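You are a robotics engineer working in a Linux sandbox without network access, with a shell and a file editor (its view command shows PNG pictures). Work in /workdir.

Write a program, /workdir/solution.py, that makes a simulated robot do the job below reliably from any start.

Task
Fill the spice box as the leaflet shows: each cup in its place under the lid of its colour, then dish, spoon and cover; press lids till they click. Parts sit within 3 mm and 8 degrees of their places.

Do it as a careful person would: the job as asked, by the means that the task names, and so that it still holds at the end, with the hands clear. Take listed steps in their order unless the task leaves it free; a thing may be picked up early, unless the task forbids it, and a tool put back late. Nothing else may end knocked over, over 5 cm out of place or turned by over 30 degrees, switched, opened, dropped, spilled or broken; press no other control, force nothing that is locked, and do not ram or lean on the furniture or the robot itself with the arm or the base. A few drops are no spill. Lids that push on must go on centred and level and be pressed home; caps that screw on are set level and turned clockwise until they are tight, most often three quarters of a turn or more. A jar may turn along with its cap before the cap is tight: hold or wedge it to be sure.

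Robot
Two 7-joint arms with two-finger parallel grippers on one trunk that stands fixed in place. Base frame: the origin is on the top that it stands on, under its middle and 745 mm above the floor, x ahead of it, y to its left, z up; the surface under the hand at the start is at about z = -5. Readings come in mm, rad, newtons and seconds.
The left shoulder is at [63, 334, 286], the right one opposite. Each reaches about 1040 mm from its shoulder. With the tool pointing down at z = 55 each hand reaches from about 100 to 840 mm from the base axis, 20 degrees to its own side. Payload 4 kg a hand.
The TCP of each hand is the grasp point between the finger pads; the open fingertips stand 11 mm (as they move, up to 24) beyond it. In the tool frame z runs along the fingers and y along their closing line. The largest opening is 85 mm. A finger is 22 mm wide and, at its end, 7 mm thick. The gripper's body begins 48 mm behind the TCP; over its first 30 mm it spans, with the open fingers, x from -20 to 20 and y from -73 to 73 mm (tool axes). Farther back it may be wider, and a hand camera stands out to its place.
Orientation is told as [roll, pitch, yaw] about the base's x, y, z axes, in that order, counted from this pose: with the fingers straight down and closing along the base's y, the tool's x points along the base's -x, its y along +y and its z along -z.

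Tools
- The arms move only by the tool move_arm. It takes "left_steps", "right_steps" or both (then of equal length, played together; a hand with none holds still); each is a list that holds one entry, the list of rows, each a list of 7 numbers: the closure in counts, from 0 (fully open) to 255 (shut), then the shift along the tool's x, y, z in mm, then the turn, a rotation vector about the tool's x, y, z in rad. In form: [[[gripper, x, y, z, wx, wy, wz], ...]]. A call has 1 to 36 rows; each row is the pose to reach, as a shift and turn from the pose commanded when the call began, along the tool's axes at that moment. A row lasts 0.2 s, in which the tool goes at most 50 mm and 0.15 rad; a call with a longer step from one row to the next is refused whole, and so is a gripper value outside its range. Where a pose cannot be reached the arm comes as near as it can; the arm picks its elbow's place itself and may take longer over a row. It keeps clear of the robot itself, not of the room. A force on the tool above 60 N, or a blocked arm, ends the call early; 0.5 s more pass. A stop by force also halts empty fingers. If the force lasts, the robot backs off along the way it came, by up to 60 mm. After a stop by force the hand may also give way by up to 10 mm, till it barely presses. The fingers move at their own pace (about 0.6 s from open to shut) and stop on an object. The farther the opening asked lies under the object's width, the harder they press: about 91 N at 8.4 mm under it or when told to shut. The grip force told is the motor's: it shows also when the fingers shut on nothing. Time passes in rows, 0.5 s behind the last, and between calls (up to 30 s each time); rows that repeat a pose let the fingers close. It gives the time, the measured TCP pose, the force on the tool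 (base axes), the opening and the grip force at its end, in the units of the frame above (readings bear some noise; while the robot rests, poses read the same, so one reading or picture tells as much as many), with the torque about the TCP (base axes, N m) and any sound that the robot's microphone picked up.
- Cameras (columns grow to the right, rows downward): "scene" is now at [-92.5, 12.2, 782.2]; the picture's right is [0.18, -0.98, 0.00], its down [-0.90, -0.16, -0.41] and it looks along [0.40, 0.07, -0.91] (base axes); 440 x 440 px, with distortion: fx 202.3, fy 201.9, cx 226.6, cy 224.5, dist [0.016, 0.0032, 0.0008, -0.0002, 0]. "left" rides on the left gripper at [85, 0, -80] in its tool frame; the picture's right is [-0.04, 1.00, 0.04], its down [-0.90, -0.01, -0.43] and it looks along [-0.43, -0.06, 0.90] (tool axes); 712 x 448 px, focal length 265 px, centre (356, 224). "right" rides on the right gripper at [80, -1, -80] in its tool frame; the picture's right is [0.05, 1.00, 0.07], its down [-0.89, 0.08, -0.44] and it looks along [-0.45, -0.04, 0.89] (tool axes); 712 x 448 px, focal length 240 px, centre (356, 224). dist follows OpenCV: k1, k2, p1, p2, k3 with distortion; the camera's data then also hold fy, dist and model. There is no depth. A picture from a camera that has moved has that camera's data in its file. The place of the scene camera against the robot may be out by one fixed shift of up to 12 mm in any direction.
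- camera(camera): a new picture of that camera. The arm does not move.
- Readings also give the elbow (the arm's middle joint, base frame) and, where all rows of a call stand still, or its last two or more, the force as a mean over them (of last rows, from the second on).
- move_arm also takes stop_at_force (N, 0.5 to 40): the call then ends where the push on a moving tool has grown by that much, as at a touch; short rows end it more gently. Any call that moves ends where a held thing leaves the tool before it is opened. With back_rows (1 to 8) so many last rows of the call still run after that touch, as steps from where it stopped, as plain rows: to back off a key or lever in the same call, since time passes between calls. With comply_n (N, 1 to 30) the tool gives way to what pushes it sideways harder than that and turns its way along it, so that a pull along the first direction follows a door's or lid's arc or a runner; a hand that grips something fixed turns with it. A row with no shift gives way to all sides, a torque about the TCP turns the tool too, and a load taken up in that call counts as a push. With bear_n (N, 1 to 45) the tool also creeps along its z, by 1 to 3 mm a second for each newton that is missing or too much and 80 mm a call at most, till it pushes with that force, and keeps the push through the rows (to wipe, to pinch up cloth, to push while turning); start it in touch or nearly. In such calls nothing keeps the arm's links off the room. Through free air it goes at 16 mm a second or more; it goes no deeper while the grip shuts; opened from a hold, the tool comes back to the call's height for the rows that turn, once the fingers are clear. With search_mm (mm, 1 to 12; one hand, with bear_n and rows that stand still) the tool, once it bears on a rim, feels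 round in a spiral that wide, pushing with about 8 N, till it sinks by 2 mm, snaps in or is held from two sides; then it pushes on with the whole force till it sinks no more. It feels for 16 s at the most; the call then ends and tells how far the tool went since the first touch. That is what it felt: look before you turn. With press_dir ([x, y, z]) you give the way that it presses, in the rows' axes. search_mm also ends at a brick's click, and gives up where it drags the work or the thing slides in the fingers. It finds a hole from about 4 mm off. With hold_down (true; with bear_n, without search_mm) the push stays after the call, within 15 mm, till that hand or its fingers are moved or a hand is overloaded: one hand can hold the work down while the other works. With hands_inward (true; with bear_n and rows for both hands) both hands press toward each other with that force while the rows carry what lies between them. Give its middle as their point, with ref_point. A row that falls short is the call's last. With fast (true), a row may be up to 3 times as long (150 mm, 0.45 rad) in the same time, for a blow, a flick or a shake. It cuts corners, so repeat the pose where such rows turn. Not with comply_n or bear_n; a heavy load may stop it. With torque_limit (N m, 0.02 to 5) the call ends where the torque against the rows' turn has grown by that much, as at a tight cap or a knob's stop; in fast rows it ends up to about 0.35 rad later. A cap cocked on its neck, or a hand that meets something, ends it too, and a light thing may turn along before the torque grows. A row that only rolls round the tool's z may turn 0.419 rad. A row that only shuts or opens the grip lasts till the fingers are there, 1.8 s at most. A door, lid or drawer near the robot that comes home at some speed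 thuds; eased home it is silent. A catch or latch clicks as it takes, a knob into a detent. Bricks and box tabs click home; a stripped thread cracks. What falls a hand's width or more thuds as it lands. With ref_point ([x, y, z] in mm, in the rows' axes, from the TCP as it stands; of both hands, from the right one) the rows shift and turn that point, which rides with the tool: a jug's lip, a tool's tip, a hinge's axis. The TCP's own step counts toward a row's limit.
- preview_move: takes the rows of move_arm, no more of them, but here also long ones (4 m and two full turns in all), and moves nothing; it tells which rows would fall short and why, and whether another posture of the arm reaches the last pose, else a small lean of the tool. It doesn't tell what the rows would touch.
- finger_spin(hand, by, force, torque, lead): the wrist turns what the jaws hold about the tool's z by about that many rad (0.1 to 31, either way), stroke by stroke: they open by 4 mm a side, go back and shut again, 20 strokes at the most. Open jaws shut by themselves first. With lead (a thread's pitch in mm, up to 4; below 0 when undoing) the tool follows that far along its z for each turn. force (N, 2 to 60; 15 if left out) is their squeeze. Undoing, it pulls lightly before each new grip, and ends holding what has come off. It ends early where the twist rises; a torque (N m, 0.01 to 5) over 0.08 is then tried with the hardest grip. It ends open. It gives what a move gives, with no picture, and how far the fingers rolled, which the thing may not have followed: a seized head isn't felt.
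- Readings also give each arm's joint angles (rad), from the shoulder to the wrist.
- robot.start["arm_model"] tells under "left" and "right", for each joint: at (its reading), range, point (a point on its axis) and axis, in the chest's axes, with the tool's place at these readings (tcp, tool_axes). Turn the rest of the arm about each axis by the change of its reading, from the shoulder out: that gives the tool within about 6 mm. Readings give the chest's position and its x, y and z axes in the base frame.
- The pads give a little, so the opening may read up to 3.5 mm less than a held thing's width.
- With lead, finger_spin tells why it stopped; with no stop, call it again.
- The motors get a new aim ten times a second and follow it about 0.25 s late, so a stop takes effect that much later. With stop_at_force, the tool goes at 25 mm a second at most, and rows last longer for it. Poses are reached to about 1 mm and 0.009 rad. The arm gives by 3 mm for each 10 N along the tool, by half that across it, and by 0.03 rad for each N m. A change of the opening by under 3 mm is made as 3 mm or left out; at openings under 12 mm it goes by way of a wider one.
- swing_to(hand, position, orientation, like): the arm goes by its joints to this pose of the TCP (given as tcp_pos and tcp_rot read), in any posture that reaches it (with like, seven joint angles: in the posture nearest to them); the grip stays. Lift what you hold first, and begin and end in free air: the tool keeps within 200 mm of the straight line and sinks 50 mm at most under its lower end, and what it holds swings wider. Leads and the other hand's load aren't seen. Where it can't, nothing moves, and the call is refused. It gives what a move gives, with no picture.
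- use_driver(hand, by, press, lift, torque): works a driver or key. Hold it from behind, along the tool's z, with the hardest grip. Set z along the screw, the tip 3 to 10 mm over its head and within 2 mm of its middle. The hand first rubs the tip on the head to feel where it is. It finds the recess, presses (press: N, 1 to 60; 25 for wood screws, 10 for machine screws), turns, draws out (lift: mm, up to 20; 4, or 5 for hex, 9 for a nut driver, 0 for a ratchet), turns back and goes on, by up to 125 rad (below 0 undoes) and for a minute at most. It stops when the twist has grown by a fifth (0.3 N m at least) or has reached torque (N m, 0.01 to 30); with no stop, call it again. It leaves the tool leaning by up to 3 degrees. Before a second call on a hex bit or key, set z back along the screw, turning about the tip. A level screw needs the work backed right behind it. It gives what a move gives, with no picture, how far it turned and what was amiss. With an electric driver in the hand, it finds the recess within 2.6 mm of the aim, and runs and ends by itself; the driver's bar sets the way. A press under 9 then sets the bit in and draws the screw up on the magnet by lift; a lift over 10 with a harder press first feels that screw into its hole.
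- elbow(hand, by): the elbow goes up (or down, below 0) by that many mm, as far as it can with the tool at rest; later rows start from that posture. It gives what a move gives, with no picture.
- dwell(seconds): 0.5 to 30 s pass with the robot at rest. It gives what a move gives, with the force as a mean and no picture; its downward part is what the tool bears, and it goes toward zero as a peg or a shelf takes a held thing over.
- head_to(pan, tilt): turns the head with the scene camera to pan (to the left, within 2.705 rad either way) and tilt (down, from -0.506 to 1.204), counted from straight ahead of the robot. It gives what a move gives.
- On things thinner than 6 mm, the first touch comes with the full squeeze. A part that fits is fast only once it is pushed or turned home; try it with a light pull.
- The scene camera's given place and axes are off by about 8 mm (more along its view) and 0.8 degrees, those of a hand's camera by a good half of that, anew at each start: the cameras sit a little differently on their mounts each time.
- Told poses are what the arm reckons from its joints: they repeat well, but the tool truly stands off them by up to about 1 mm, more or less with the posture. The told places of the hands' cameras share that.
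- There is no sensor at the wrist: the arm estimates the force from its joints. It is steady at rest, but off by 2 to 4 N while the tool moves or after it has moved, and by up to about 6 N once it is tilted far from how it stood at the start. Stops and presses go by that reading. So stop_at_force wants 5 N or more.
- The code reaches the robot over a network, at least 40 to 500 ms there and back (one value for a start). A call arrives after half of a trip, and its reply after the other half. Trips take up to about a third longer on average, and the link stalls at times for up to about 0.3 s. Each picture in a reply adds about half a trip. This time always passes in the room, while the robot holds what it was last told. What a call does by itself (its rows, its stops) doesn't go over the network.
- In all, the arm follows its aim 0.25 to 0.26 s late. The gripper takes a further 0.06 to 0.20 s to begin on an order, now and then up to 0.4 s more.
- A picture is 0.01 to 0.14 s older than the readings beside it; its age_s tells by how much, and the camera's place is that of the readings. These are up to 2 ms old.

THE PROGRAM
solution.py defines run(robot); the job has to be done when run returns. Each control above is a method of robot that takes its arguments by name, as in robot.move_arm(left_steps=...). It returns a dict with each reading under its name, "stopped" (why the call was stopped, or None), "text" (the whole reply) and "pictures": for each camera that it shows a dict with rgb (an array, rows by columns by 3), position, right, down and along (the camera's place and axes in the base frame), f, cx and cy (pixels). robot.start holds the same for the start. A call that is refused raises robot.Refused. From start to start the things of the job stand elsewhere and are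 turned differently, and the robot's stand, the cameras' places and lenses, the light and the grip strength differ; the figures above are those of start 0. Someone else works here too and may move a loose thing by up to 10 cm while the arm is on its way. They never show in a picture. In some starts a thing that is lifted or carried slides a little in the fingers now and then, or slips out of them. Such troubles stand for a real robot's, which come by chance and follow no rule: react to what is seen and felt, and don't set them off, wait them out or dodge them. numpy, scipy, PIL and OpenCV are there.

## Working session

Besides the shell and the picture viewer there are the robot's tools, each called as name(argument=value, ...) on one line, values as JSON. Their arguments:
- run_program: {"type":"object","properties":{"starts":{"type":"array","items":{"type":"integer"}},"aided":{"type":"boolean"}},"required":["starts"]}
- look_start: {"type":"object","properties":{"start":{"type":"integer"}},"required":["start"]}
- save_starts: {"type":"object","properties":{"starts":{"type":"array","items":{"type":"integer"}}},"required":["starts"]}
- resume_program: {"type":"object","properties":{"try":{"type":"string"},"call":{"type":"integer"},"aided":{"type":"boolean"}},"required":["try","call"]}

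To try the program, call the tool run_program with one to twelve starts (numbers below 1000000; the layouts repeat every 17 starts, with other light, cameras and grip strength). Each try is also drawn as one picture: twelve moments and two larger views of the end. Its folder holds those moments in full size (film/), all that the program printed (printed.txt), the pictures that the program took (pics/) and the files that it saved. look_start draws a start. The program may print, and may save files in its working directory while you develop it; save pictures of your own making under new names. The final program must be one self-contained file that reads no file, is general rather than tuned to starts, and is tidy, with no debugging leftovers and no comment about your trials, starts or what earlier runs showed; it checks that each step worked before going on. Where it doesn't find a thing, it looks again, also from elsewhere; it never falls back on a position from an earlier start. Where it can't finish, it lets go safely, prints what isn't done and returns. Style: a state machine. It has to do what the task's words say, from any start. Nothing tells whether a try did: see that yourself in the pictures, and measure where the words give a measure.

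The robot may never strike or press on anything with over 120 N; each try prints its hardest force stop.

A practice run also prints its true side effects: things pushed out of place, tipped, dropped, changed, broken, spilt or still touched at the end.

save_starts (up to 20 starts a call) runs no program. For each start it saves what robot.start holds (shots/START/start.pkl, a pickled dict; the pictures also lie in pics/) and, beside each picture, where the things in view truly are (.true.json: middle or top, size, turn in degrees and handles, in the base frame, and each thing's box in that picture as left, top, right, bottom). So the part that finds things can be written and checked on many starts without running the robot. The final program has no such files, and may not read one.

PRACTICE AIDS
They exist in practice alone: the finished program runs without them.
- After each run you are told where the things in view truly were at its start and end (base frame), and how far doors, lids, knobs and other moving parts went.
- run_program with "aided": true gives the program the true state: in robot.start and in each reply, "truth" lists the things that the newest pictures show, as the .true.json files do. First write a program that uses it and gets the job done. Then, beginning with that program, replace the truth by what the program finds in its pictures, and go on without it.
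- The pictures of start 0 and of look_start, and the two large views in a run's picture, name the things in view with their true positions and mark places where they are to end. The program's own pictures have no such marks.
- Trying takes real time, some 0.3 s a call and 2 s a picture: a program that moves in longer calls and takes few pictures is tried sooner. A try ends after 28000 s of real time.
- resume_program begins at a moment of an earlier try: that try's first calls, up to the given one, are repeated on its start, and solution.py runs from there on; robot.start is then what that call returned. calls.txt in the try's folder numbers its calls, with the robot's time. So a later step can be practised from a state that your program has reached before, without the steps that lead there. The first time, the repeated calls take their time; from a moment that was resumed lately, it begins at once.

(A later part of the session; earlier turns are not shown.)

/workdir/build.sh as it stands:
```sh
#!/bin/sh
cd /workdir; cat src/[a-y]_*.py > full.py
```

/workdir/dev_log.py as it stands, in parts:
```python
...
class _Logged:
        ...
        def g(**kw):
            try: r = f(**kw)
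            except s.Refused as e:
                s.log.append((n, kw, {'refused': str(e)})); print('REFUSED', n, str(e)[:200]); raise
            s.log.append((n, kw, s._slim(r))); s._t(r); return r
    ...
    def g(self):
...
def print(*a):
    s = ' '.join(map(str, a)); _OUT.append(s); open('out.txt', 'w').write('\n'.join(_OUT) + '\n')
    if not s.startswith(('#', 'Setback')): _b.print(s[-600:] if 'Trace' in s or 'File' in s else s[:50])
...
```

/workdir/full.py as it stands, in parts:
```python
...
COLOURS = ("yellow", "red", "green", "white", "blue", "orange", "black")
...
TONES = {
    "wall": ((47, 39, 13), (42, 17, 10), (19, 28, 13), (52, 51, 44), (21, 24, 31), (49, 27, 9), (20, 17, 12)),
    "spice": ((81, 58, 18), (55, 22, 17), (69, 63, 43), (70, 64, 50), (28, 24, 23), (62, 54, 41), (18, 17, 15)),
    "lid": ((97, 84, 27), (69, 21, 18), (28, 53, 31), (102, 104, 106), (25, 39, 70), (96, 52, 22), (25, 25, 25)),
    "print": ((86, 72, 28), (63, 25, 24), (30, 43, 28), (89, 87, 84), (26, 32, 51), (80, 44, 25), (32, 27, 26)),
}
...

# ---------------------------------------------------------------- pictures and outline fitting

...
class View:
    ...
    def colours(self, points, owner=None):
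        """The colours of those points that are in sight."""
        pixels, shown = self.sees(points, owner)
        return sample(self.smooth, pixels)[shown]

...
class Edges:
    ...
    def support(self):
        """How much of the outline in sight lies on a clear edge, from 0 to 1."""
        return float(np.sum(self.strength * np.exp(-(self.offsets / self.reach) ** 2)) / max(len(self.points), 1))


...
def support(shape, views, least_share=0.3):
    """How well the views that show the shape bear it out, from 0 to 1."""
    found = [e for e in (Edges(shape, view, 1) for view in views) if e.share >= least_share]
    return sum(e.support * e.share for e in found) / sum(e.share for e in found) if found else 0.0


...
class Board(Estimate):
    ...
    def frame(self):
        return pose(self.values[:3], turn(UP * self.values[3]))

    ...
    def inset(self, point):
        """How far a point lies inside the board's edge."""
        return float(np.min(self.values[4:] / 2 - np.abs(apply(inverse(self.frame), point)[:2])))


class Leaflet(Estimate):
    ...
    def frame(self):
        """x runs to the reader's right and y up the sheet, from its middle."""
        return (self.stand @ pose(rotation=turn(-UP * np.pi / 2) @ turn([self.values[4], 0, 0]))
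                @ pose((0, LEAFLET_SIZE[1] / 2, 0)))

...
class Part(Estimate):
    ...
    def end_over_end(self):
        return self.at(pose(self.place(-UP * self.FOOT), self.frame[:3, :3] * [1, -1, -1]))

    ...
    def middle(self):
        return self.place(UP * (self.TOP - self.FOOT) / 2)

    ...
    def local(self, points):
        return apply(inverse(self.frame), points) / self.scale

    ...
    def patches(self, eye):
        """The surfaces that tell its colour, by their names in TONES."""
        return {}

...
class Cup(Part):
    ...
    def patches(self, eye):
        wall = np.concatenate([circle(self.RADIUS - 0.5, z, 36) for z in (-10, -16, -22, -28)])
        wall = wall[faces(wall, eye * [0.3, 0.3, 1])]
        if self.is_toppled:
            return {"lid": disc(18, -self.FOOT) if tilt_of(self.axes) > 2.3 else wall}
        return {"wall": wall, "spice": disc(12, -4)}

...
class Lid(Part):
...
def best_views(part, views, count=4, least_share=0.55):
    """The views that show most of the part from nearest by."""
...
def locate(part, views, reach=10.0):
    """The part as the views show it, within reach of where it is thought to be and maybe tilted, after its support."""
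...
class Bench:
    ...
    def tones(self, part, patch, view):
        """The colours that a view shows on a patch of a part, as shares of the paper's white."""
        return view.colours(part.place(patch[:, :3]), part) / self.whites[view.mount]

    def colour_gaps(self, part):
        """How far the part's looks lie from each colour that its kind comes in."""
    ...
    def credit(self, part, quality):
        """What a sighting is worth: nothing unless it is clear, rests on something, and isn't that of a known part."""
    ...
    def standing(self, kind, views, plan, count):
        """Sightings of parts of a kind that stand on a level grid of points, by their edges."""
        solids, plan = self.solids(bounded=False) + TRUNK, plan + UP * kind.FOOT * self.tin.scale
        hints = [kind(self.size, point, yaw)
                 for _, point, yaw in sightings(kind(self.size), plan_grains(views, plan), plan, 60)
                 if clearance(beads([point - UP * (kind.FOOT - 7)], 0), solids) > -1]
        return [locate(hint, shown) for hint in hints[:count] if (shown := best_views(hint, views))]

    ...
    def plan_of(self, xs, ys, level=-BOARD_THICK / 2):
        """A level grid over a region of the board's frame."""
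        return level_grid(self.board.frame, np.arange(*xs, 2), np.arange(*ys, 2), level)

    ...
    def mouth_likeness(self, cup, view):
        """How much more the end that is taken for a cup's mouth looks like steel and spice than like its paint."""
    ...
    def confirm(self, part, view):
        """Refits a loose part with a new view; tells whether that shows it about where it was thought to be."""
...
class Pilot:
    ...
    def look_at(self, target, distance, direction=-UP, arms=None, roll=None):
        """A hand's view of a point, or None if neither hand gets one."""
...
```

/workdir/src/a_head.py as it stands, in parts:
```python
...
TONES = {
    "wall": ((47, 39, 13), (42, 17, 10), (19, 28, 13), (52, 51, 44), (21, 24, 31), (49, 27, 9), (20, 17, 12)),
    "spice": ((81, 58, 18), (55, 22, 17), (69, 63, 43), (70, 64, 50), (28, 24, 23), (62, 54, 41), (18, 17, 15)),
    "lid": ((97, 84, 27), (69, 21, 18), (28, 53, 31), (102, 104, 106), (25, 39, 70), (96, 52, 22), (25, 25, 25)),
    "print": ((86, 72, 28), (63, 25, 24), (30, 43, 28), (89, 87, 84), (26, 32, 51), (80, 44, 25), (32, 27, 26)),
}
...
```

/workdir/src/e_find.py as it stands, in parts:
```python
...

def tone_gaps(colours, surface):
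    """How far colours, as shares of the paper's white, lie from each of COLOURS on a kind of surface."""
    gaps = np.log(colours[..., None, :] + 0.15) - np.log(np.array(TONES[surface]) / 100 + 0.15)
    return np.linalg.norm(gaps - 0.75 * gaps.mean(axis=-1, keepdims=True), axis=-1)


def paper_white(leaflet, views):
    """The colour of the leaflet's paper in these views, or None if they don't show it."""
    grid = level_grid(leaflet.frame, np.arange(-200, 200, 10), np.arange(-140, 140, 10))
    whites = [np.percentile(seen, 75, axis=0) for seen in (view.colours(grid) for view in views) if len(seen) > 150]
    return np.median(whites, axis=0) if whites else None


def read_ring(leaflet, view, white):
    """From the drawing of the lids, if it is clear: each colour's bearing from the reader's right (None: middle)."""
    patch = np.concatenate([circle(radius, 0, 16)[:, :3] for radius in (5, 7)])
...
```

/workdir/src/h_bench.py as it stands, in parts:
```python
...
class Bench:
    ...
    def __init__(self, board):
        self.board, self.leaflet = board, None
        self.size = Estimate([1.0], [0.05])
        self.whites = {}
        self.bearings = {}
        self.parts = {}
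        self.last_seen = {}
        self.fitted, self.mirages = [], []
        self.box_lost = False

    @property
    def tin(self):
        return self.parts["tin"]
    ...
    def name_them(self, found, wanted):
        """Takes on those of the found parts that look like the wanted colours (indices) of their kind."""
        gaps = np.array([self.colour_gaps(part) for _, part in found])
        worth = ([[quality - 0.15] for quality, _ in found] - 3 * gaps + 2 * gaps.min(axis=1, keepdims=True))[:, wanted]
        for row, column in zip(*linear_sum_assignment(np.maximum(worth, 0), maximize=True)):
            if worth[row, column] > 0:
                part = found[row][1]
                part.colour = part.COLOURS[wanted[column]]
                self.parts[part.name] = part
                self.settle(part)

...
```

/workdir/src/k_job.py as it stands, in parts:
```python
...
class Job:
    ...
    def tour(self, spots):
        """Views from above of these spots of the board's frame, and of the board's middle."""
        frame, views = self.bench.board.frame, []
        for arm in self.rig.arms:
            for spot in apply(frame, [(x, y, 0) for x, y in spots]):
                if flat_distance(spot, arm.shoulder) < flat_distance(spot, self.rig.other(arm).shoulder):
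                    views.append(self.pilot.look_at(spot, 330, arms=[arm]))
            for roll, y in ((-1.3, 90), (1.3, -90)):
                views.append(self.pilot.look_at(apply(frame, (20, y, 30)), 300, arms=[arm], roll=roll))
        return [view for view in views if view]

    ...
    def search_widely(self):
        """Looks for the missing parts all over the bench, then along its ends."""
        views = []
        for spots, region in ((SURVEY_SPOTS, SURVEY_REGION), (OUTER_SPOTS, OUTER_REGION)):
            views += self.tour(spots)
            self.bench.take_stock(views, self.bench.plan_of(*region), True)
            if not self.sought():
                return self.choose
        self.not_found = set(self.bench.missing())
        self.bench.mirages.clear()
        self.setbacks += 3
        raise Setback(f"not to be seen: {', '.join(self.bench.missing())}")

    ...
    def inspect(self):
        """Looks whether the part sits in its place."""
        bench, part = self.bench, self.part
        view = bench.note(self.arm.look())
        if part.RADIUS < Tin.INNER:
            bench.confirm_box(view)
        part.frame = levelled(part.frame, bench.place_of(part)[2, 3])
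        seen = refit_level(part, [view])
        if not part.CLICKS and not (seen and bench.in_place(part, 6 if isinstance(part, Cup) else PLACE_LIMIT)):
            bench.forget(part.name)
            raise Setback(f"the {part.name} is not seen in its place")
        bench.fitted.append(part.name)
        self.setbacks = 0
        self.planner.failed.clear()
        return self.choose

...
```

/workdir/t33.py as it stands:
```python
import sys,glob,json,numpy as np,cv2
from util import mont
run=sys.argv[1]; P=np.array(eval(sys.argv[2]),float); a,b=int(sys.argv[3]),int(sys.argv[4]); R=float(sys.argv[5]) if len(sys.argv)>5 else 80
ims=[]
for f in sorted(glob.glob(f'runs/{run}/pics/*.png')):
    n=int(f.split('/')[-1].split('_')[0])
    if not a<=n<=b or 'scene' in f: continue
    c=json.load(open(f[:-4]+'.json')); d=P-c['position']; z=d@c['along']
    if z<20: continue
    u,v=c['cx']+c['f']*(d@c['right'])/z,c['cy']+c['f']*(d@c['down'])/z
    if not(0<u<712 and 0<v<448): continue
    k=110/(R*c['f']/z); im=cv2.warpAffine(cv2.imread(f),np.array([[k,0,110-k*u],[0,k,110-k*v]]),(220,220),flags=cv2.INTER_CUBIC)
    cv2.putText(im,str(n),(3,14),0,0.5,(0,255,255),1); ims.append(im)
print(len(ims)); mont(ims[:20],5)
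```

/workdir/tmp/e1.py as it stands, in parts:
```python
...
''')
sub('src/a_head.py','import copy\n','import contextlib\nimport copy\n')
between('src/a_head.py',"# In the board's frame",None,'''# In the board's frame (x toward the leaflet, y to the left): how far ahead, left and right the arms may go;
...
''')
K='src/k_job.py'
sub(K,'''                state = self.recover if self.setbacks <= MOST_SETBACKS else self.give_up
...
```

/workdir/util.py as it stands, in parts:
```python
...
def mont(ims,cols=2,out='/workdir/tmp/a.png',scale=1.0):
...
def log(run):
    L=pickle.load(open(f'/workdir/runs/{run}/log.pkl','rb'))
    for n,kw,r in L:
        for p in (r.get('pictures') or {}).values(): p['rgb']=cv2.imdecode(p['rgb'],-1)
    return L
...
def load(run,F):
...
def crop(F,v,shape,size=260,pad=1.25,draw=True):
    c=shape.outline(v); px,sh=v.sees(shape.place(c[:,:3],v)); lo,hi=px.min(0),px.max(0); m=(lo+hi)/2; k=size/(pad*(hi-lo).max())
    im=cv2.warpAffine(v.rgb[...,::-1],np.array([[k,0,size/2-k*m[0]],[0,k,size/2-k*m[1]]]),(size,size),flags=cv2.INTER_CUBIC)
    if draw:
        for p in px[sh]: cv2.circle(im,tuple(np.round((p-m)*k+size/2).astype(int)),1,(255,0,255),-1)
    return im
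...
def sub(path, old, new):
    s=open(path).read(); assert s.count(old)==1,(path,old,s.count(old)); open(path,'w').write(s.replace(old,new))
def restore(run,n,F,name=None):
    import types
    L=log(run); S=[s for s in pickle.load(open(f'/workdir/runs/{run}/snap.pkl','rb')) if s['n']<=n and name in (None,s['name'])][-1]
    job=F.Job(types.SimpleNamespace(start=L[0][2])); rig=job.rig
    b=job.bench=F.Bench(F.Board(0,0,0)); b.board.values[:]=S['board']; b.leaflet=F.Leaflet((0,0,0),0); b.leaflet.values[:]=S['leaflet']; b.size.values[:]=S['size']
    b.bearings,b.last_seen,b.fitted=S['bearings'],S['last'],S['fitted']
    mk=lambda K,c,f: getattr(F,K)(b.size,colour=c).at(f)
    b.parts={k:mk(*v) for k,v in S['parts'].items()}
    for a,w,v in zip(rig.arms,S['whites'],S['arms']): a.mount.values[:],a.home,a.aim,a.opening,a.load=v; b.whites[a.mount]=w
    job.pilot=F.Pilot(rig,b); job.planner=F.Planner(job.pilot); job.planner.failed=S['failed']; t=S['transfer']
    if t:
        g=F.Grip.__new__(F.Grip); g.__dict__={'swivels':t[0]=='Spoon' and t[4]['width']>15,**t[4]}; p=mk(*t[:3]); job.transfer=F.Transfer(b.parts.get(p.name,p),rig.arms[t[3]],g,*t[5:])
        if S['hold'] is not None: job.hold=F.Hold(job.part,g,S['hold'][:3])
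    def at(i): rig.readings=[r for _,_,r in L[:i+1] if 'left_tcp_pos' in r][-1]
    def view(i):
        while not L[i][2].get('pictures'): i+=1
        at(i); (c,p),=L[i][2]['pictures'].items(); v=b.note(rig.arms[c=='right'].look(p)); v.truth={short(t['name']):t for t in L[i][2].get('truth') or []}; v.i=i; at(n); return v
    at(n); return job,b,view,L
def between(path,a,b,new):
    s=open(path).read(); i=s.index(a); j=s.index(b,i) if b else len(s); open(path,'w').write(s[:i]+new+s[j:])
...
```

```bash
cd /workdir && python3 t33.py 031_start13014 "[205,-197,8]" 0 130 70; cat > t37.py <<'E'
import full as F, numpy as np, time
from util import *
np.set_printoptions(precision=2)
job,b,view,L=restore('031_start13014',455,F,'search')
idx=[i for i in range(455,537) if L[i][2].get('pictures')]
V=[view(i) for i in idx]
p=F.Lid(b.size,(205,-197,6),colour='orange'); sh=F.best_views(p,V)
q,t=F.locate(p,sh); print(q,t.centre,[ (v.i,round(F.support(t,[v]),2)) for v in sh],b.credit(t,q),b.colour_gaps(t))
print([np.median(b.tones(t,t.patches(t.local(v.eye))['lid'],v),axis=0) for v in sh], list(b.whites.values()))
S=b.standing(F.Lid,V[:10],b.plan_of(*F.SURVEY_REGION),15)
for q,t in S: print(round(q,2),t.centre,round(b.credit(t,q),2))
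print({k:p.centre for k,p in b.parts.items() if k not in b.fitted})
E
python3 t37.py; sed -n '1,/^def locate(/p' src/e_find.py; sed -n '/^def grain/,$p' src/c_vision.py
```

```text
19
0.49294005990058265 [ 204.9  -197.3     6.97] [(478, np.float64(0.63)), (492, np.float64(0.51)), (515, np.float64(0.41)), (472, np.float64(0.42))] 0.49294005990058265 [0.33 0.55 1.02 1.04 1.5  0.21 0.98]
[array([0.87, 0.44, 0.01], dtype=float32), array([0.89, 0.46, 0.01], dtype=float32), array([1.  , 0.57, 0.2 ], dtype=float32), array([1.01, 0.57, 0.21], dtype=float32)] [array([197.95, 176.54, 167.9 ], dtype=float32), array([229.43, 215.58, 183.24], dtype=float32)]
0.51 [ 204.77 -197.31    6.86] 0.51
0.05 [307.69  -7.64   7.57] 0.0
0.07 [ 457.85 -104.97   -3.36] -0.0
0.07 [383.47  52.83   5.45] 0.0
0.06 [364.75  59.3    1.02] -0.0
0.05 [ 427.47 -124.66   -0.87] -0.0
0.35 [  54.69 -307.84   -4.34] 0.0
0.05 [ 325.93 -125.62    2.26] -0.0
0.27 [ 62.13 304.29  -0.02] 0.0
0.1 [472.44  15.45   7.72] 0.0
0.1 [253.31  29.62   1.12] 0.0
0.09 [ 373.05 -117.93   14.14] -0.0
0.09 [ 385.08 -148.95   10.7 ] 0.0
0.04 [352.4   57.28  13.55] 0.0
0.06 [337.37  49.     6.53] 0.0
{'tin': array([380.91, -46.12,  66.45]), 'cover': array([ 332.49, -238.65,   11.15]), 'dish': array([406.03, 152.32,  15.62]), 'spoon': array([264.29,  -3.05,   3.36])}


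# ---------------------------------------------------------------- finding things

def find_board(view):
    """The light rectangle of the board on the darker top, and how clear it is."""
    cell, band = 6.0, 3
    xs, ys = np.arange(-150, 900, cell), np.arange(-1000, 1000, cell)
    half_x, half_y = (int(size / 2 / cell) for size in BOARD_SIZE[::-1])
    tone = np.log(view.smooth.mean(axis=2) + 10)
    best = (-1.0, None)
    for facing in np.radians(np.arange(-80, 81, 2)):
        points = level_grid(pose(rotation=turn(UP * facing)), xs, ys)
        pixels, shown = view.sees(points)
        plan = cv2.blur(sample(tone, pixels), (3, 3))
        total = 0
        for axis, half, length in ((1, half_x, half_y), (0, half_y, half_x)):
            rise = np.clip(np.roll(plan, -band, axis) - np.roll(plan, band, axis), -0.3, 0.3) / 0.3
            rise *= np.roll(shown, -band, axis) & np.roll(shown, band, axis)
            rise = cv2.blur(rise, (1, 2 * length) if axis else (2 * length, 1))
            total = total + (np.roll(rise, half, axis) - np.roll(rise, -half, axis)) * (0.3 if axis else 0.2)
        total *= np.linalg.norm(points, axis=2) < 750
        at = np.unravel_index(np.argmax(total), total.shape)
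        if total[at] > best[0]:
            best = (float(total[at]), Board(*points[at][:2], facing))
    fit([(best[1], view)], (24, 20, 16, 12, 8, 6))
    return best[1], best[0]


def best_fit(trials, views, reaches):
    """Fits each of these shapes; gives the one that the views bear out best, after its support."""
    for shape in trials:
        fit([(shape, view) for view in views], reaches)
    return max(((support(shape, views, 0.1), shape) for shape in trials), key=lambda pair: pair[0])


def refine_board(board, height, views):
    """The board as the hands' views show it: first its long edges are tried further in and out, then each end."""
    for ahead, aside, longer in ((1, 0, 0), (0, 0.5, 1), (0, -0.5, 1)):
        trials = [Board(*apply(board.frame, (by * ahead, by * aside, 0))[:2], board.values[3], height,
                        board.values[5] + by * longer) for by in (-44, -22, 0, 22, 44)]
        _, board = best_fit(trials, views, (18, 12, 7, 3))
    return board


def find_leaflet(board, views):
    """The sheet that stands behind the board."""
    trials = [Leaflet(apply(board.frame, (board.values[4] / 2 + 22, aside, 0)), board.values[3])
              for aside in range(-156, 157, 12)]
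    return best_fit(trials, views, (14, 10, 6, 4, 2))


def seat_camera(pads, view):
    """Corrects a hand camera's mount till the open finger pads lie where its picture shows them."""
    mount = view.mount
    shifts = np.mgrid[-15:16:1.0, -15:16:1.5, -26:27:2.0].reshape(3, -1).T
    local = [apply(inverse(view.told) @ view.tool, pads.edges[:, :3] + step * pads.edges[:, 3:6]) - shifts[:, None]
             for step in (0, 0.2)]
    pixels, ahead = (points[..., :2] / points[..., 2:] * view.focal + view.centre for points in local)
    angles = 2 * np.arctan2(*(ahead - pixels).T[::-1]).T
    seen = sample(view.grain, pixels)
    results = []
    for shift in shifts[np.argsort(np.sum(seen[..., 0] * np.cos(angles) + seen[..., 1] * np.sin(angles), axis=1))[:15]]:
        mount.values[:] = (*shift, 0, 0, 0)
        fit([(pads, view)], (1.5, 1.2, 0.8, 0.6, 0.6), [mount])
        results.append((Edges(pads, view, 0.5).support, tuple(mount.values)))
    quality, mount.values[:] = max(results)
    return quality


def stencil(part, yaw, cell, shape):
    """What grain shows round a part that is seen from above, on a grid that wraps round the part's origin."""
    curve = np.concatenate(part.curves(UP * 1e5))
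    curve = curve[np.abs(curve[:, 2]) < 8]
    cells = np.round(curve[:, :3] @ turn(UP * yaw).T * part.scale / cell).astype(int)
    angles = 2 * (np.arctan2(curve[:, 4], curve[:, 3]) + yaw) + np.pi
    kernel = np.zeros((*shape, 2), np.float32)
    np.add.at(kernel, (cells[:, 1] + shape[0] // 2, cells[:, 0] + shape[1] // 2),
              np.column_stack([np.cos(angles), np.sin(angles)]) / len(curve))
    return fft.ifftshift(cv2.GaussianBlur(kernel, (0, 0), (1 + part.RADIUS / 30) / cell), axes=(0, 1))


def plan_grains(views, plan):
    """The spectrum of each view's grain on a level grid of points, where it looks down on that steeply enough."""
    fields = []
    for view in views:
        pixels, shown = view.sees(plan)
        steep = np.linalg.norm(plan - view.eye, axis=2) < 2.1 * (view.eye[2] - plan[..., 2])
        fields.append(fft.rfft2(grain(sample(view.smooth, pixels)) * (shown & steep)[..., None], axes=(0, 1)))
    return fields


def sightings(part, fields, plan, count):
    """Where the grains show something like the part, best first: (score, point, bearing)."""
    cell = np.linalg.norm(plan[0, 1] - plan[0, 0])
    yaws = np.zeros(1) if part.ROUND else np.arange(0, 2 * np.pi, np.pi / 20)
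    scores = np.zeros((len(yaws), *plan.shape[:2]), np.float32)
    for score, yaw in zip(scores, yaws):
        kernel = fft.rfft2(stencil(part, yaw, cell, score.shape), axes=(0, 1)).conj()
        for field in fields:
            match = fft.irfft2(field[..., 0] * kernel[..., 0] + field[..., 1] * kernel[..., 1], score.shape)
            score += np.maximum(match, 0) * match * match
    best, yaw = scores.max(axis=0), yaws[scores.argmax(axis=0)] + bearing(plan[0, 1] - plan[0, 0])
    peaks = map(tuple, np.argwhere((best == maximum_filter(best, int(24 / cell))) & (best > 0)))
    return [(best[at], plan[at], yaw[at]) for at in sorted(peaks, key=lambda at: -best[at])[:count]]


def best_views(part, views, count=4, least_share=0.55):
    """The views that show most of the part from nearest by."""
    rated = []
    for view in views:
        share = view.sees(part.place(part.outline(view)[:, :3]), part)[1].mean()
        sight = view.eye - part.centre
        if share >= least_share and sight[2] > 0.45 * np.linalg.norm(sight):
            rated.append((sight @ sight / sight[2] / share, view))
    return [view for _, view in sorted(rated, key=lambda pair: pair[0])[:count]]


def agreement(part, view, shifts):
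    """How well a view's grain runs along a part's outline, for each of these shifts of the part."""
    curve = part.outline(view)[::2]
    points = part.place(curve[:, :3])
    pixels, shown = view.sees(points, part)
    angles = 2 * np.arctan2(*(view.project(part.place(curve[:, :3] + 0.2 * curve[:, 3:6])) - pixels)[shown].T[::-1])
    seen = sample(view.grain, view.project(points[shown] + shifts[:, None]))
    return -np.sum(seen[..., 0] * np.cos(angles) + seen[..., 1] * np.sin(angles), axis=1) / len(curve)


def tilted(tilts, count):
    """Axes that are tilted by these angles toward so many sides."""
    return [turn(tilt * heading(k * 2 * np.pi / count)) for tilt in tilts for k in range(count)]


def best_shifts(guesses, views, reach, count):
    """The likeliest of these guesses at a part, each shifted within reach to where the views agree with it most."""
    shifts = np.array(list(itertools.product(np.linspace(-reach, reach, 9), repeat=3)))
    scores = np.array([sum(agreement(guess, view, shifts) for view in views) for guess in guesses])
    return [guesses[i].at(shifted(guesses[i].frame, shifts[scores[i].argmax()]))
            for i in np.argsort(-scores.max(axis=1))[:count]]


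def locate(part, views, reach=10.0):
def grain(image):
    """The direction of a picture's edges as the cosine and sine of twice their normal's angle; weak edges fade."""
    tone = np.log(image + 25)
    gx, gy = cv2.Sobel(tone, cv2.CV_32F, 1, 0) / 8, cv2.Sobel(tone, cv2.CV_32F, 0, 1) / 8
    xx, yy, xy = (np.sum(product, axis=2) for product in (gx * gx, gy * gy, gx * gy))
    return np.dstack([xx - yy, 2 * xy]) / (xx + yy + 0.05 ** 2)[..., None]


def level_grid(frame, xs, ys, z=0.0):
    """Points of a plane of a frame, as rows (ys) by columns (xs)."""
    gx, gy = np.meshgrid(xs, ys)
    return apply(frame, np.dstack([gx, gy, np.full(gx.shape, float(z))]))


class Edges:
    """For each point of a shape's outline that a view shows, the likeliest edge within reach (mm)."""

    def __init__(self, shape, view, reach):
        curve = shape.outline(view)
        placed = shape.place(curve[:, :3], view)
        pixels, shown = view.sees(placed, shape)
        self.reach = reach = max(1.5, reach * view.focal[0] / np.linalg.norm(placed.mean(axis=0) - view.eye))
        self.share = shown.mean()
        curve, pixels = curve[shown], pixels[shown]
        self.points = curve[:, :3]
        along = unit(view.project(shape.place(self.points + 0.2 * curve[:, 3:6], view)) - pixels)
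        self.normals = along[:, ::-1] * [1, -1]
        steps = np.arange(-np.ceil(2 * reach) - 11, np.ceil(2 * reach) + 12) / 2
        lines = pixels[:, None] + steps[:, None] * self.normals[:, None]
        before, mid, after = (sample(view.smooth, lines + k * along[:, None], cv2.INTER_CUBIC) for k in (-1, 0, 1))
        profile = (before + mid + after) / 3
        level = profile.mean(axis=(1, 2))[:, None] + 25
        change = profile[:, 2:] - profile[:, :-2]
        slope = np.linalg.norm(change, axis=2) / level
        crosswise = np.linalg.norm(after - before, axis=2)[:, 2:-2] / 2 / level
        low, top, high = slope[:, :-2], slope[:, 1:-1], slope[:, 2:]
        offsets = steps[2:-2] + 0.25 * (high - low) / np.maximum(2 * top - low - high, 1e-6)
        texture = 0.025 + 2 * np.percentile(slope, 35, axis=1, keepdims=True) if len(slope) else 0
        strength = (top > low) * (top >= high) * (top ** 2 / (top ** 2 + 4 * crosswise ** 2 + texture ** 2)) ** 2
        strength *= change.sum(axis=2)[:, 1:-1] * curve[:, 6:] >= 0
        best = np.argmax(strength * np.exp(-np.minimum((offsets / reach) ** 2, 50) * 1.5), axis=1)
        rows = np.arange(len(best))
        self.strength = strength[rows, best]
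        self.offsets = np.where(self.strength > 0, offsets[rows, best], 0)
        self.pixels = pixels

    @property
    def support(self):
        """How much of the outline in sight lies on a clear edge, from 0 to 1."""
        return float(np.sum(self.strength * np.exp(-(self.offsets / self.reach) ** 2)) / max(len(self.points), 1))


def fit(pairs, reaches=(4, 3, 2, 1.4, 1, 1), shared=()):
    """Adjusts shapes, and any estimates that they share, till their outlines lie on edges; pairs are (shape, view)."""
    blocks = list(dict.fromkeys([shape for shape, _ in pairs] + list(shared)))
    free = {block: np.flatnonzero(block.spread > 0) for block in blocks}
    ends = np.cumsum([len(free[block]) for block in blocks])
    columns = {block: np.arange(end - len(free[block]), end) for block, end in zip(blocks, ends)}
    for reach in reaches if pairs else ():
        normal = np.eye(ends[-1])
        pull = np.concatenate([(b.expected - b.values)[free[b]] / b.spread[free[b]] for b in blocks])
        for shape, view in pairs:
            edges = Edges(shape, view, reach)
            if len(edges.points) < 6:
                continue
            used = [shape, *shared]
            slopes = []
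            for block in used:
                for i in free[block]:
                    block.values[i] += 1e-3 * block.spread[i]
                    moved = view.project(shape.place(edges.points, view)) - edges.pixels
                    block.values[i] -= 1e-3 * block.spread[i]
                    slopes.append((moved * edges.normals).sum(axis=1) * 1e3)
            slopes = np.array(slopes)
            weights = edges.strength / (1 + (2.5 * edges.offsets / edges.reach) ** 2)
            at = np.concatenate([columns[block] for block in used])
            normal[np.ix_(at, at)] += (slopes * weights) @ slopes.T
            pull[at] += (slopes * weights) @ edges.offsets
        step = np.linalg.solve(normal, pull)
        for block in blocks:
            block.values[free[block]] += step[columns[block]] * block.spread[free[block]]


def support(shape, views, least_share=0.3):
    """How well the views that show the shape bear it out, from 0 to 1."""
    found = [e for e in (Edges(shape, view, 1) for view in views) if e.share >= least_share]
    return sum(e.support * e.share for e in found) / sum(e.share for e in found) if found else 0.0
```

View /workdir/tmp/a.png

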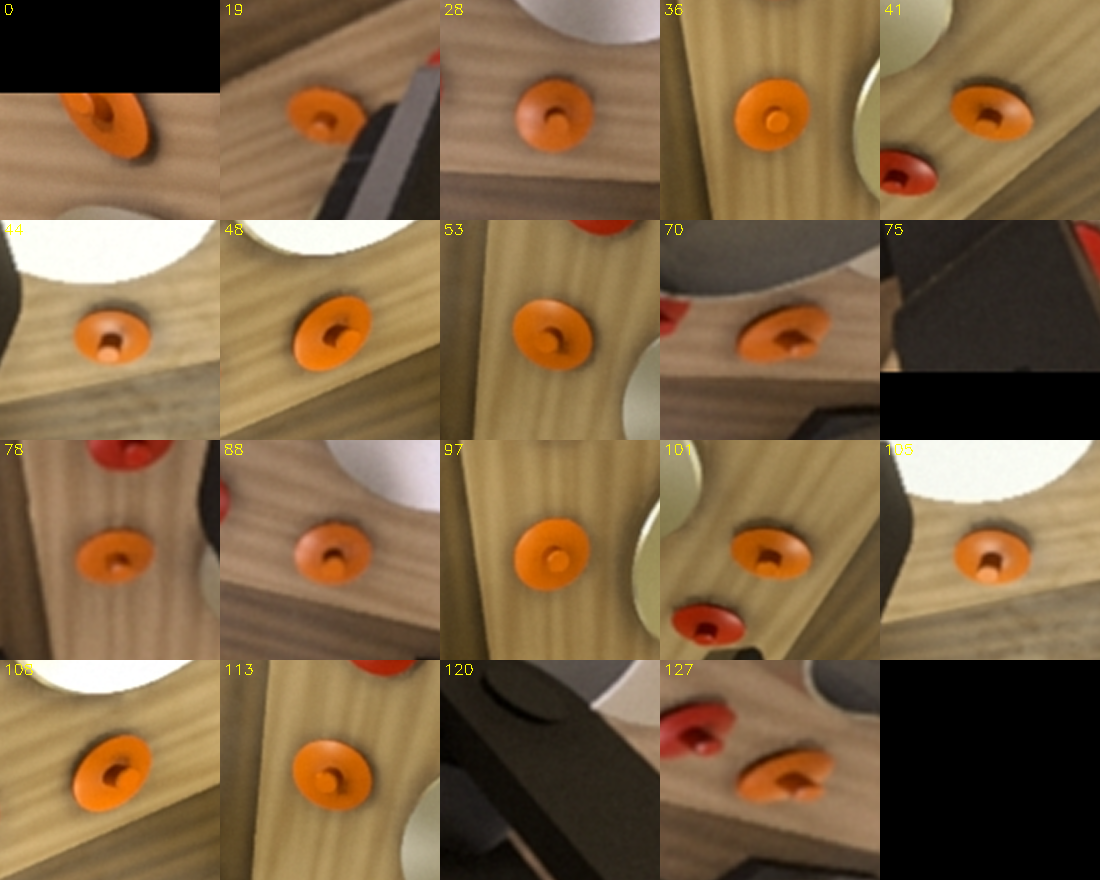

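```bash
cd /workdir && cat > t38.py <<'E'
import full as F, numpy as np, glob, pickle, os
from util import *
D=[]
for d in sorted(glob.glob('runs/02[2-6]_*')+glob.glob('runs/03[01]_*')):
    if not os.path.exists(d+'/snap.pkl'): continue
    run=d[5:]; SN=pickle.load(open(d+'/snap.pkl','rb')); n=SN[0]['n']
    try: job,b,view,L=restore(run,n,F,'choose')
    except Exception as e: print(run,e); continue
    if '13014' in run: b.parts['orange lid']=F.Lid(b.size,(204.9,-197.3,6.9),colour='orange')
    V=[view(i) for i in range(1,n+1) if L[i][2].get('pictures') and 'scene' not in L[i][2]['pictures']]
    for p in b.parts.values():
        if not p.colour: continue
        for a in job.rig.arms:
            seen={}
            for v in F.best_views(p,[v for v in V if v.mount is a.mount]):
                for s,patch in p.patches(p.local(v.eye)).items(): seen.setdefault(s,[]).extend(b.tones(p,patch,v))
            seen={s:np.median(t,axis=0) for s,t in seen.items() if len(t)>15}
            if seen: D.append((run,a.side,p.name,seen,b.whites[a.mount]))
pickle.dump(D,open('tmp/tones.pkl','wb')); print(len(D),len({d[0] for d in D}))
E
python3 t38.py; cat > t39.py <<'E'
import full as F, numpy as np, pickle
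np.set_printoptions(precision=2,suppress=True,linewidth=200)
D=pickle.load(open('tmp/tones.pkl','rb'))
for s in ('lid','wall','spice'):
    for c in F.COLOURS:
        T=np.array([d[3][s] for d in D if s in d[3] and d[2].startswith(c)]); print(s,c,len(T),np.median(T,0),T.min(0),T.max(0))
def ev(g):
    R=[]
    for d in D:
        G=np.mean([g(t,s) for s,t in d[3].items()],0); i=F.COLOURS.index(d[2].split()[0]); R.append((G[i],np.delete(G,i).min()-G[i]))
    R=np.array(R); print('own',np.percentile(R[:,0],[50,90,99,100]),'margin',np.percentile(R[:,1],[0,1,5,50]))
    for k in list(np.argsort(-R[:,0])[:4])+list(np.argsort(R[:,1])[:5]): print('  ',*D[k][:3],R[k])
ev(F.tone_gaps)
E
python3 t39.py
```

```text
023_start10 list index out of range
023_start12 list index out of range
023_start7 list index out of range
024_start10 list index out of range
024_start12 list index out of range
024_start7 list index out of range
1198 45
lid yellow 85 [0.98 0.83 0.24] [0.77 0.66 0.09] [1.23 1.13 0.44]
lid red 86 [0.7  0.2  0.17] [0.5  0.14 0.07] [0.91 0.29 0.25]
lid green 87 [0.29 0.53 0.31] [0.22 0.42 0.22] [0.44 0.72 0.51]
lid white 84 [1.01 1.02 1.04] [0.7  0.7  0.69] [1.31 1.34 1.43]
lid blue 88 [0.24 0.38 0.7 ] [0.18 0.29 0.49] [0.37 0.49 0.9 ]
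lid orange 87 [0.95 0.51 0.22] [0.74 0.39 0.02] [1.22 0.76 0.47]
lid black 83 [0.26 0.26 0.26] [0.18 0.17 0.15] [0.36 0.35 0.35]
wall yellow 88 [0.49 0.39 0.09] [0.36 0.29 0.01] [0.73 0.61 0.22]
wall red 83 [0.46 0.16 0.12] [0.33 0.1  0.02] [0.81 0.33 0.25]
wall green 85 [0.18 0.26 0.12] [0.11 0.18 0.06] [0.31 0.38 0.22]
wall white 84 [0.53 0.5  0.43] [0.38 0.34 0.27] [0.83 0.82 0.78]
wall blue 84 [0.21 0.23 0.29] [0.11 0.14 0.2 ] [0.38 0.39 0.57]
wall orange 83 [0.5  0.28 0.11] [0.37 0.17 0.01] [0.78 0.5  0.22]
wall black 84 [0.19 0.16 0.13] [0.08 0.05 0.04] [0.33 0.26 0.21]
spice yellow 88 [0.84 0.61 0.18] [0.56 0.41 0.08] [1.18 0.9  0.36]
spice red 84 [0.58 0.23 0.2 ] [0.41 0.13 0.09] [0.76 0.38 0.31]
spice green 85 [0.66 0.59 0.42] [0.42 0.36 0.25] [0.78 0.72 0.54]
spice white 86 [0.79 0.73 0.56] [0.57 0.52 0.38] [1.02 0.95 0.79]
spice blue 85 [0.3  0.25 0.24] [0.22 0.16 0.14] [0.49 0.47 0.5 ]
spice orange 83 [0.61 0.53 0.39] [0.41 0.34 0.22] [0.77 0.69 0.52]
spice black 87 [0.2  0.19 0.17] [0.14 0.12 0.1 ] [0.42 0.41 0.44]
own [0.08 0.16 0.28 0.56] margin [-0.07  0.04  0.11  0.24]
   031_start13014 right orange lid [0.56 0.03]
   031_start13009 left yellow lid [0.38 0.11]
   022_start16 right yellow cup [0.36 0.27]
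   031_start13002 right yellow lid [0.35 0.11]
   022_start0 left black cup [ 0.2  -0.07]
   031_start13005 left black cup [ 0.13 -0.05]
   022_start0 right red cup [ 0.26 -0.04]
   025_start53 right red lid [ 0.31 -0.01]
   025_start39 left blue cup [ 0.17 -0.  ]
```

```bash
cd /workdir && sed -n '/^def read_ring/,$p' src/e_find.py; cat > t39.py <<'E'
import full as F, numpy as np, pickle
np.set_printoptions(precision=2,suppress=True,linewidth=200)
D=pickle.load(open('tmp/tones.pkl','rb'))
MED={s:np.array([np.median([d[3][s] for d in D if s in d[3] and d[2].startswith(c)],0) for c in F.COLOURS]) for s in ('lid','wall','spice')}
OLD={s:np.array(F.TONES[s])/100 for s in MED}
def ev(name,g,v=0):
    R=[]
    for d in D:
        G=np.mean([g(t,s) for s,t in d[3].items()],0); i=F.COLOURS.index(d[2].split()[0]); R.append((G[i],np.delete(G,i).min()-G[i],'lid' in d[3]))
    R=np.array(R); l=R[:,2]>0
    print(name,*[f'| own {np.percentile(r[:,0],[50,90,99,100])} margin {np.percentile(r[:,1],[0,1,5,50])}' for r in (R[l],R[~l])])
    for k in list(np.argsort(-R[:,0])[:v])+list(np.argsort(R[:,1])[:v]): print('  ',*D[k][:3],R[k])
def mk(T,a=0.15,rel=0,sats=(1,),pen=0):
    def lg(c): return np.log(np.maximum(c,0)+a+rel*c.mean(-1,keepdims=True))
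    def g(c,s):
        t=T[s]; m=(t@[.3,.59,.11])[:,None]; out=[]
        for k in sats:
            d=lg(c)-lg(m+k*(t-m)); out.append(np.linalg.norm(d-.75*d.mean(-1,keepdims=True),axis=-1)+pen*abs(np.log(k)))
        return np.min(out,0)
    return g
def mk2(T,w,a=0.15):
    def g(c,s):
        t=np.log(T[s]+a); d=np.log(c+a)-t; ch=t-t.mean(-1,keepdims=True)
        d=d-.75*d.mean(-1,keepdims=True); n2=(ch*ch).sum(-1,keepdims=True)
        return np.linalg.norm(d-ch*(d*ch).sum(-1,keepdims=True)/(n2+w),axis=-1)
    return g
if __name__=='__main__':
    ev('old',mk(OLD)); ev('med',mk(MED))
    ev('rel',mk(MED,.05,.4)); ev('rel2',mk(MED,.02,.5))
    ev('sat',mk(MED,sats=(.8,1,1.2,1.45),pen=.15),3)
    for w in (.2,.4,.8): ev(f'proj{w}',mk2(MED,w))
    print({s:[tuple(int(x) for x in np.round(r*100)) for r in m] for s,m in MED.items()})
E
python3 t39.py
```

```text
def read_ring(leaflet, view, white):
    """From the drawing of the lids, if it is clear: each colour's bearing from the reader's right (None: middle)."""
    patch = np.concatenate([circle(radius, 0, 16)[:, :3] for radius in (5, 7)])
    best = (0.27, {})
    for dx, dy, phase in itertools.product(np.arange(-8, 9), np.arange(-8, 9), np.radians(np.arange(0, 60, 1.5))):
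        bearings = [None, *(phase + np.arange(6) * np.pi / 3)]
        places = np.array([UP * 0, *map(heading, bearings[1:])]) * DRAWN_RING
        points = (places[:, None] + patch) * [1, DRAWN_SQUASH, 0] + [DRAWN_LIDS[0] + dx, DRAWN_LIDS[1] + dy, 0]
        gaps = tone_gaps(sample(view.smooth, view.project(leaflet.place(points))) / white, "print").mean(axis=1)
        slots, colours = linear_sum_assignment(gaps)
        if gaps[slots, colours].mean() < best[0]:
            best = (gaps[slots, colours].mean(), {COLOURS[c]: bearings[slot] for slot, c in zip(slots, colours)})
    return best[1]


def read_spoon(leaflet, view, white):
    """From the drawing of the spoon, if it is clear: its bearing from the reader's right."""
    sheet = level_grid(pose((*DRAWN_SPOON, 0)), np.arange(-42, 42, 0.5), np.arange(-32, 30, 0.5))
    pixels, shown = view.sees(leaflet.place(sheet))
    red, green, blue = np.log(sample(view.smooth, pixels) / white + 0.04).transpose(2, 0, 1)
    brass = sheet[shown & (green - blue > 0.2) & (red - green < 1.2 * (green - blue))][:, :2] / [1, DRAWN_SQUASH]
    if len(brass) < 200:
        return {}
    axis = np.linalg.eigh(np.cov(brass.T))[1][:, 1]
    along = brass @ axis
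    return {"spoon": bearing(axis * np.sign(np.median(along) - np.percentile(along, [2, 98]).mean()))}
old | own [0.07 0.15 0.28 0.56] margin [-0.01  0.08  0.15  0.31] | own [0.08 0.16 0.26 0.36] margin [-0.07  0.04  0.1   0.2 ]
med | own [0.07 0.14 0.26 0.57] margin [-0.04  0.06  0.14  0.31] | own [0.08 0.14 0.23 0.29] margin [-0.05  0.04  0.1   0.19]
rel | own [0.06 0.13 0.22 0.46] margin [0.02 0.07 0.14 0.29] | own [0.09 0.16 0.23 0.31] margin [-0.09  0.02  0.09  0.21]
rel2 | own [0.06 0.13 0.22 0.45] margin [0.03 0.07 0.13 0.29] | own [0.1  0.17 0.23 0.32] margin [-0.11  0.02  0.09  0.22]
sat | own [0.06 0.12 0.21 0.28] margin [0.02 0.1  0.16 0.3 ] | own [0.08 0.12 0.16 0.19] margin [-0.05  0.04  0.1   0.19]
   025_start53 right red lid [0.28 0.02 1.  ]
   026_start46 left red lid [0.24 0.1  1.  ]
   031_start13014 right red lid [0.23 0.08 1.  ]
   022_start0 left black cup [ 0.18 -0.05  0.  ]
   031_start13005 left black cup [ 0.11 -0.01  0.  ]
   025_start39 left blue cup [ 0.15 -0.01  0.  ]
proj0.2 | own [0.05 0.1  0.19 0.32] margin [-0.01  0.08  0.13  0.26] | own [0.06 0.11 0.15 0.19] margin [-0.05  0.03  0.07  0.15]
proj0.4 | own [0.05 0.11 0.19 0.35] margin [-0.02  0.09  0.17  0.29] | own [0.07 0.11 0.16 0.21] margin [-0.05  0.03  0.09  0.17]
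proj0.8 | own [0.05 0.11 0.21 0.4 ] margin [-0.03  0.07  0.17  0.29] | own [0.07 0.12 0.17 0.23] margin [-0.05  0.04  0.1   0.18]
{'lid': [(98, 83, 24), (70, 20, 17), (29, 53, 31), (101, 102, 104), (24, 38, 70), (95, 51, 22), (26, 26, 26)], 'wall': [(49, 39, 9), (46, 16, 12), (18, 26, 12), (53, 50, 43), (21, 23, 29), (50, 28, 11), (19, 16, 13)], 'spice': [(84, 61, 18), (58, 23, 20), (66, 59, 42), (79, 73, 56), (30, 25, 24), (61, 53, 39), (20, 19, 17)]}
```

```bash
cd /workdir && python3 - <<'E'
from util import *
between('src/a_head.py','    "wall": ((47','    "print":','''    "wall": ((49, 39, 10), (45, 16, 11), (18, 27, 12), (53, 50, 43), (21, 23, 30), (50, 28, 11), (19, 16, 13)),
    "spice": ((84, 61, 18), (58, 23, 19), (66, 59, 42), (78, 72, 55), (30, 25, 24), (61, 53, 39), (20, 19, 17)),
    "lid": ((98, 83, 25), (70, 20, 17), (29, 53, 31), (101, 102, 104), (24, 38, 70), (95, 51, 22), (26, 26, 26)),
''')
sub('src/a_head.py','''}
UP = np''','''}
SATURATIONS = (0.8, 1.0, 1.2, 1.45)
UP = np''')
between('src/e_find.py','def tone_gaps','def paper_white','''def tone_gaps(colours, surface):
    """How far colours, as shares of the paper's white, lie from each of COLOURS on a kind of surface.

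    A camera may show all colours paler or richer than they are; that counts little.
    """
    tones, levels, gaps = np.array(TONES[surface]) / 100, np.log(colours[..., None, :] + 0.15), []
    grey = tones @ [[0.3], [0.59], [0.11]]
    for saturation in SATURATIONS:
        gap = levels - np.log(np.maximum(grey + saturation * (tones - grey), 0) + 0.15)
        gap -= 0.75 * gap.mean(axis=-1, keepdims=True)
        gaps.append(np.linalg.norm(gap, axis=-1) + 0.15 * abs(np.log(saturation)))
    return np.min(gaps, axis=0)


''')
sub('src/h_bench.py','''        self.box_lost = False

    @property
    def tin''','''        self.lenience = 0.0
        self.box_lost = False

    @property
    def tin''')
sub('src/h_bench.py','''        worth = ([[quality - 0.15] for quality, _ in found] - 3 * gaps + 2 * gaps.min(axis=1, keepdims=True))[:, wanted]
''','''        credits = [[credit + self.lenience - 0.15] for credit, _ in found]
        worth = (credits - 3 * gaps + 2 * gaps.min(axis=1, keepdims=True))[:, wanted]
''')
sub('src/k_job.py','''        """Looks for the missing parts all over the bench, then along its ends."""''','''        """Looks for the missing parts all over the bench, then along its ends; less strictly after each failure."""''')
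sub('src/k_job.py','''        self.bench.mirages.clear()
''','''        self.bench.mirages.clear()
        self.bench.lenience += 0.15
''')
sub('src/k_job.py','''        self.setbacks = 0
        self.planner.failed.clear()''','''        self.setbacks, bench.lenience = 0, 0.0
        self.planner.failed.clear()''')
sub('src/k_job.py','''        """Views from above of these spots of the board's frame, and of the board's middle."""''','''        """Views from above of these spots of the board's frame, closer after setbacks, and of the board's middle."""''')
sub('src/k_job.py','look_at(spot, 330, arms=[arm])','look_at(spot, 330 - 5 * self.setbacks, arms=[arm])')
E
sh build.sh; sed -n '/thing left/,$p' runs/031_start13004/out.txt | cut -c1-110 | grep -v recover | head -60; grep -c . runs/031_start13004/out.txt; grep RELAY runs/031_start13004/out.txt | tail -5
```

```text
Setback in carry: the left arm was stopped on its way: stopped in row 17 (left hand): the held thing left the 
#86 192s choose 
#86 202s search s 1.049 n 18
#93 202s choose green cup left risk 0.0 w 51.9 drop 0 cost 22.4 RELAY
#93 217s approach  sup 0.67
Setback in approach: the green cup lies a little differently
#100 222s choose green cup left risk 0.0 w 51.9 drop 0 cost 23.0 RELAY
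#100 242s approach  sup 0.50
Setback in approach: the green cup lies a little differently
#111 246s choose green cup left risk 0.0 w 51.9 drop 0 cost 22.2 RELAY
#111 258s approach  sup 0.65
Setback in approach: the green cup lies a little differently
#118 262s choose green cup left risk 0.0 w 51.9 drop 0 cost 22.8 RELAY
#118 274s approach  sup 0.47
Setback in approach: the green cup lies a little differently
#125 278s choose green cup left risk 0.0 w 51.9 drop 0 cost 22.4 RELAY
#125 290s approach  sup 0.59
Setback in approach: the green cup lies a little differently
#132 295s choose green cup left risk 0.0 w 51.9 drop 0 cost 23.0 RELAY
#132 306s approach  sup 0.45
Setback in approach: the green cup lies a little differently
#139 311s choose green cup left risk 0.0 w 51.9 drop 0 cost 22.6 RELAY
#139 322s approach  sup 0.61
Setback in approach: the green cup lies a little differently
#146 327s choose green cup left risk 0.0 w 51.9 drop 0 cost 22.8 RELAY
#146 338s approach  sup 0.50
Setback in approach: the green cup lies a little differently
#153 342s choose green cup left risk 0.0 w 51.9 drop 0 cost 22.4 RELAY
#153 354s approach  sup 0.37
#157 362s grasp width 51.7 f 21.1
#163 368s sight hold [ 0.4 -0.4  6.2  0. ] q 0.86 held  tin 
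Setback in sight: the green cup has slid in the fingers
#166 371s rethink 
#168 375s sight hold [0.2 0.1 0.  0. ] q 0.87 held  tin 
#170 384s set_down dz [-0.2 -0.1  2. ] F [0.8, -2.8, 1.2] 
#173 388s choose 
#173 405s search s 1.049 n 18
#181 405s choose green cup left risk 0.0 w 51.9 drop 0 cost 11.5 RELAY
#181 420s approach  sup 0.46
#185 429s grasp width 52.1 f 20.6
Setback in carry: the left arm was stopped on its way: stopped in row 5 (left hand): the held thing left the t
#193 434s choose 
#193 451s search s 1.049 n 18
#201 451s choose green cup left risk 0.0 w 51.9 drop 0 cost 22.5 RELAY
#201 464s approach  sup 0.47
#205 473s grasp width 52.4 f 20.8
#211 477s sight hold [-0.2  0.6  0.   0. ] q 0.62 held  tin 
#213 486s set_down dz [ 0.4 -0.   0.5] F [-1.5, 0.9, 5.1] 
#216 490s choose 
#216 506s search s 1.049 n 18
#224 506s choose green cup left risk 0.0 w 51.9 drop 0 cost 11.6 RELAY
#224 516s approach  sup 0.41
#227 525s grasp width 52.1 f 20.7
#233 530s sight hold [0.1 0.5 0.  0. ] q 0.58 held  tin 
#235 540s set_down dz [-0.2 -0.3  0.4] F [2.1, 1.7, -0.6] 
#238 543s choose 
#238 560s search s 1.049 n 18
#246 560s choose green cup left risk 0.0 w 52.4 drop 14 cost 5.8 
#246 565s approach  sup 0.70
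#249 574s grasp width 52.4 f 21.4
200
#181 405s choose green cup left risk 0.0 w 51.9 drop 0 cost 11.5 RELAY
#201 451s choose green cup left risk 0.0 w 51.9 drop 0 cost 22.5 RELAY
#224 506s choose green cup left risk 0.0 w 51.9 drop 0 cost 11.6 RELAY
#307 684s choose black cup left risk 3.2 w 52.4 drop 0 cost 14.0 RELAY
#467 990s choose orange lid left risk 0.0 w 51.9 drop 0 cost 16.2 RELAY
```

```bash
cd /workdir && cat > t40.py <<'E'
import full as F, numpy as np, time
from util import *
np.set_printoptions(precision=2)
R='031_start13004'; ims=[]
for n in (93,100,111,118,153):
    job,b,view,L=restore(R,n,F,'approach'); p=b.parts['green cup']; v=view(n+1); s=f'{p.middle} {p.frame[:3,2]}'
    ok=b.confirm(p,v); print(n,s,'->',ok,p.middle,p.frame[:3,2],round(b.mouth_likeness(p,v),2),round(b.mouth_likeness(p.end_over_end(),v),2),b.board.inset(p.middle))
    ims.append(crop(F,v,p,220,1.6))
mont(ims,5)
E
python3 t40.py
```

```text
93 [603.62 275.27  18.09] [-0. -0. -1.] -> True [602.17 274.81  24.  ] [-0.04 -0.18 -0.98] 0.0 -0.44 27.567169293966998
100 [602.17 274.81  24.  ] [-0.04 -0.18 -0.98] -> True [602.94 273.9   18.05] [-0. -0. -1.] 0.0 -0.49 26.38811514714078
111 [602.83 273.88  18.05] [-0. -0. -1.] -> True [602.71 274.33  24.17] [ 0.   -0.2  -0.98] 0.0 -0.51 26.841836092737793
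118 [602.71 274.33  24.17] [ 0.   -0.2  -0.98] -> True [602.67 274.51  18.05] [-0. -0. -1.] 0.0 -0.41 26.996235804130407
153 [602.52 273.94  18.05] [-0. -0. -1.] -> True [602.49 274.35  18.07] [-0. -0. -1.] 0.0 -0.57 27.01788311135394
```

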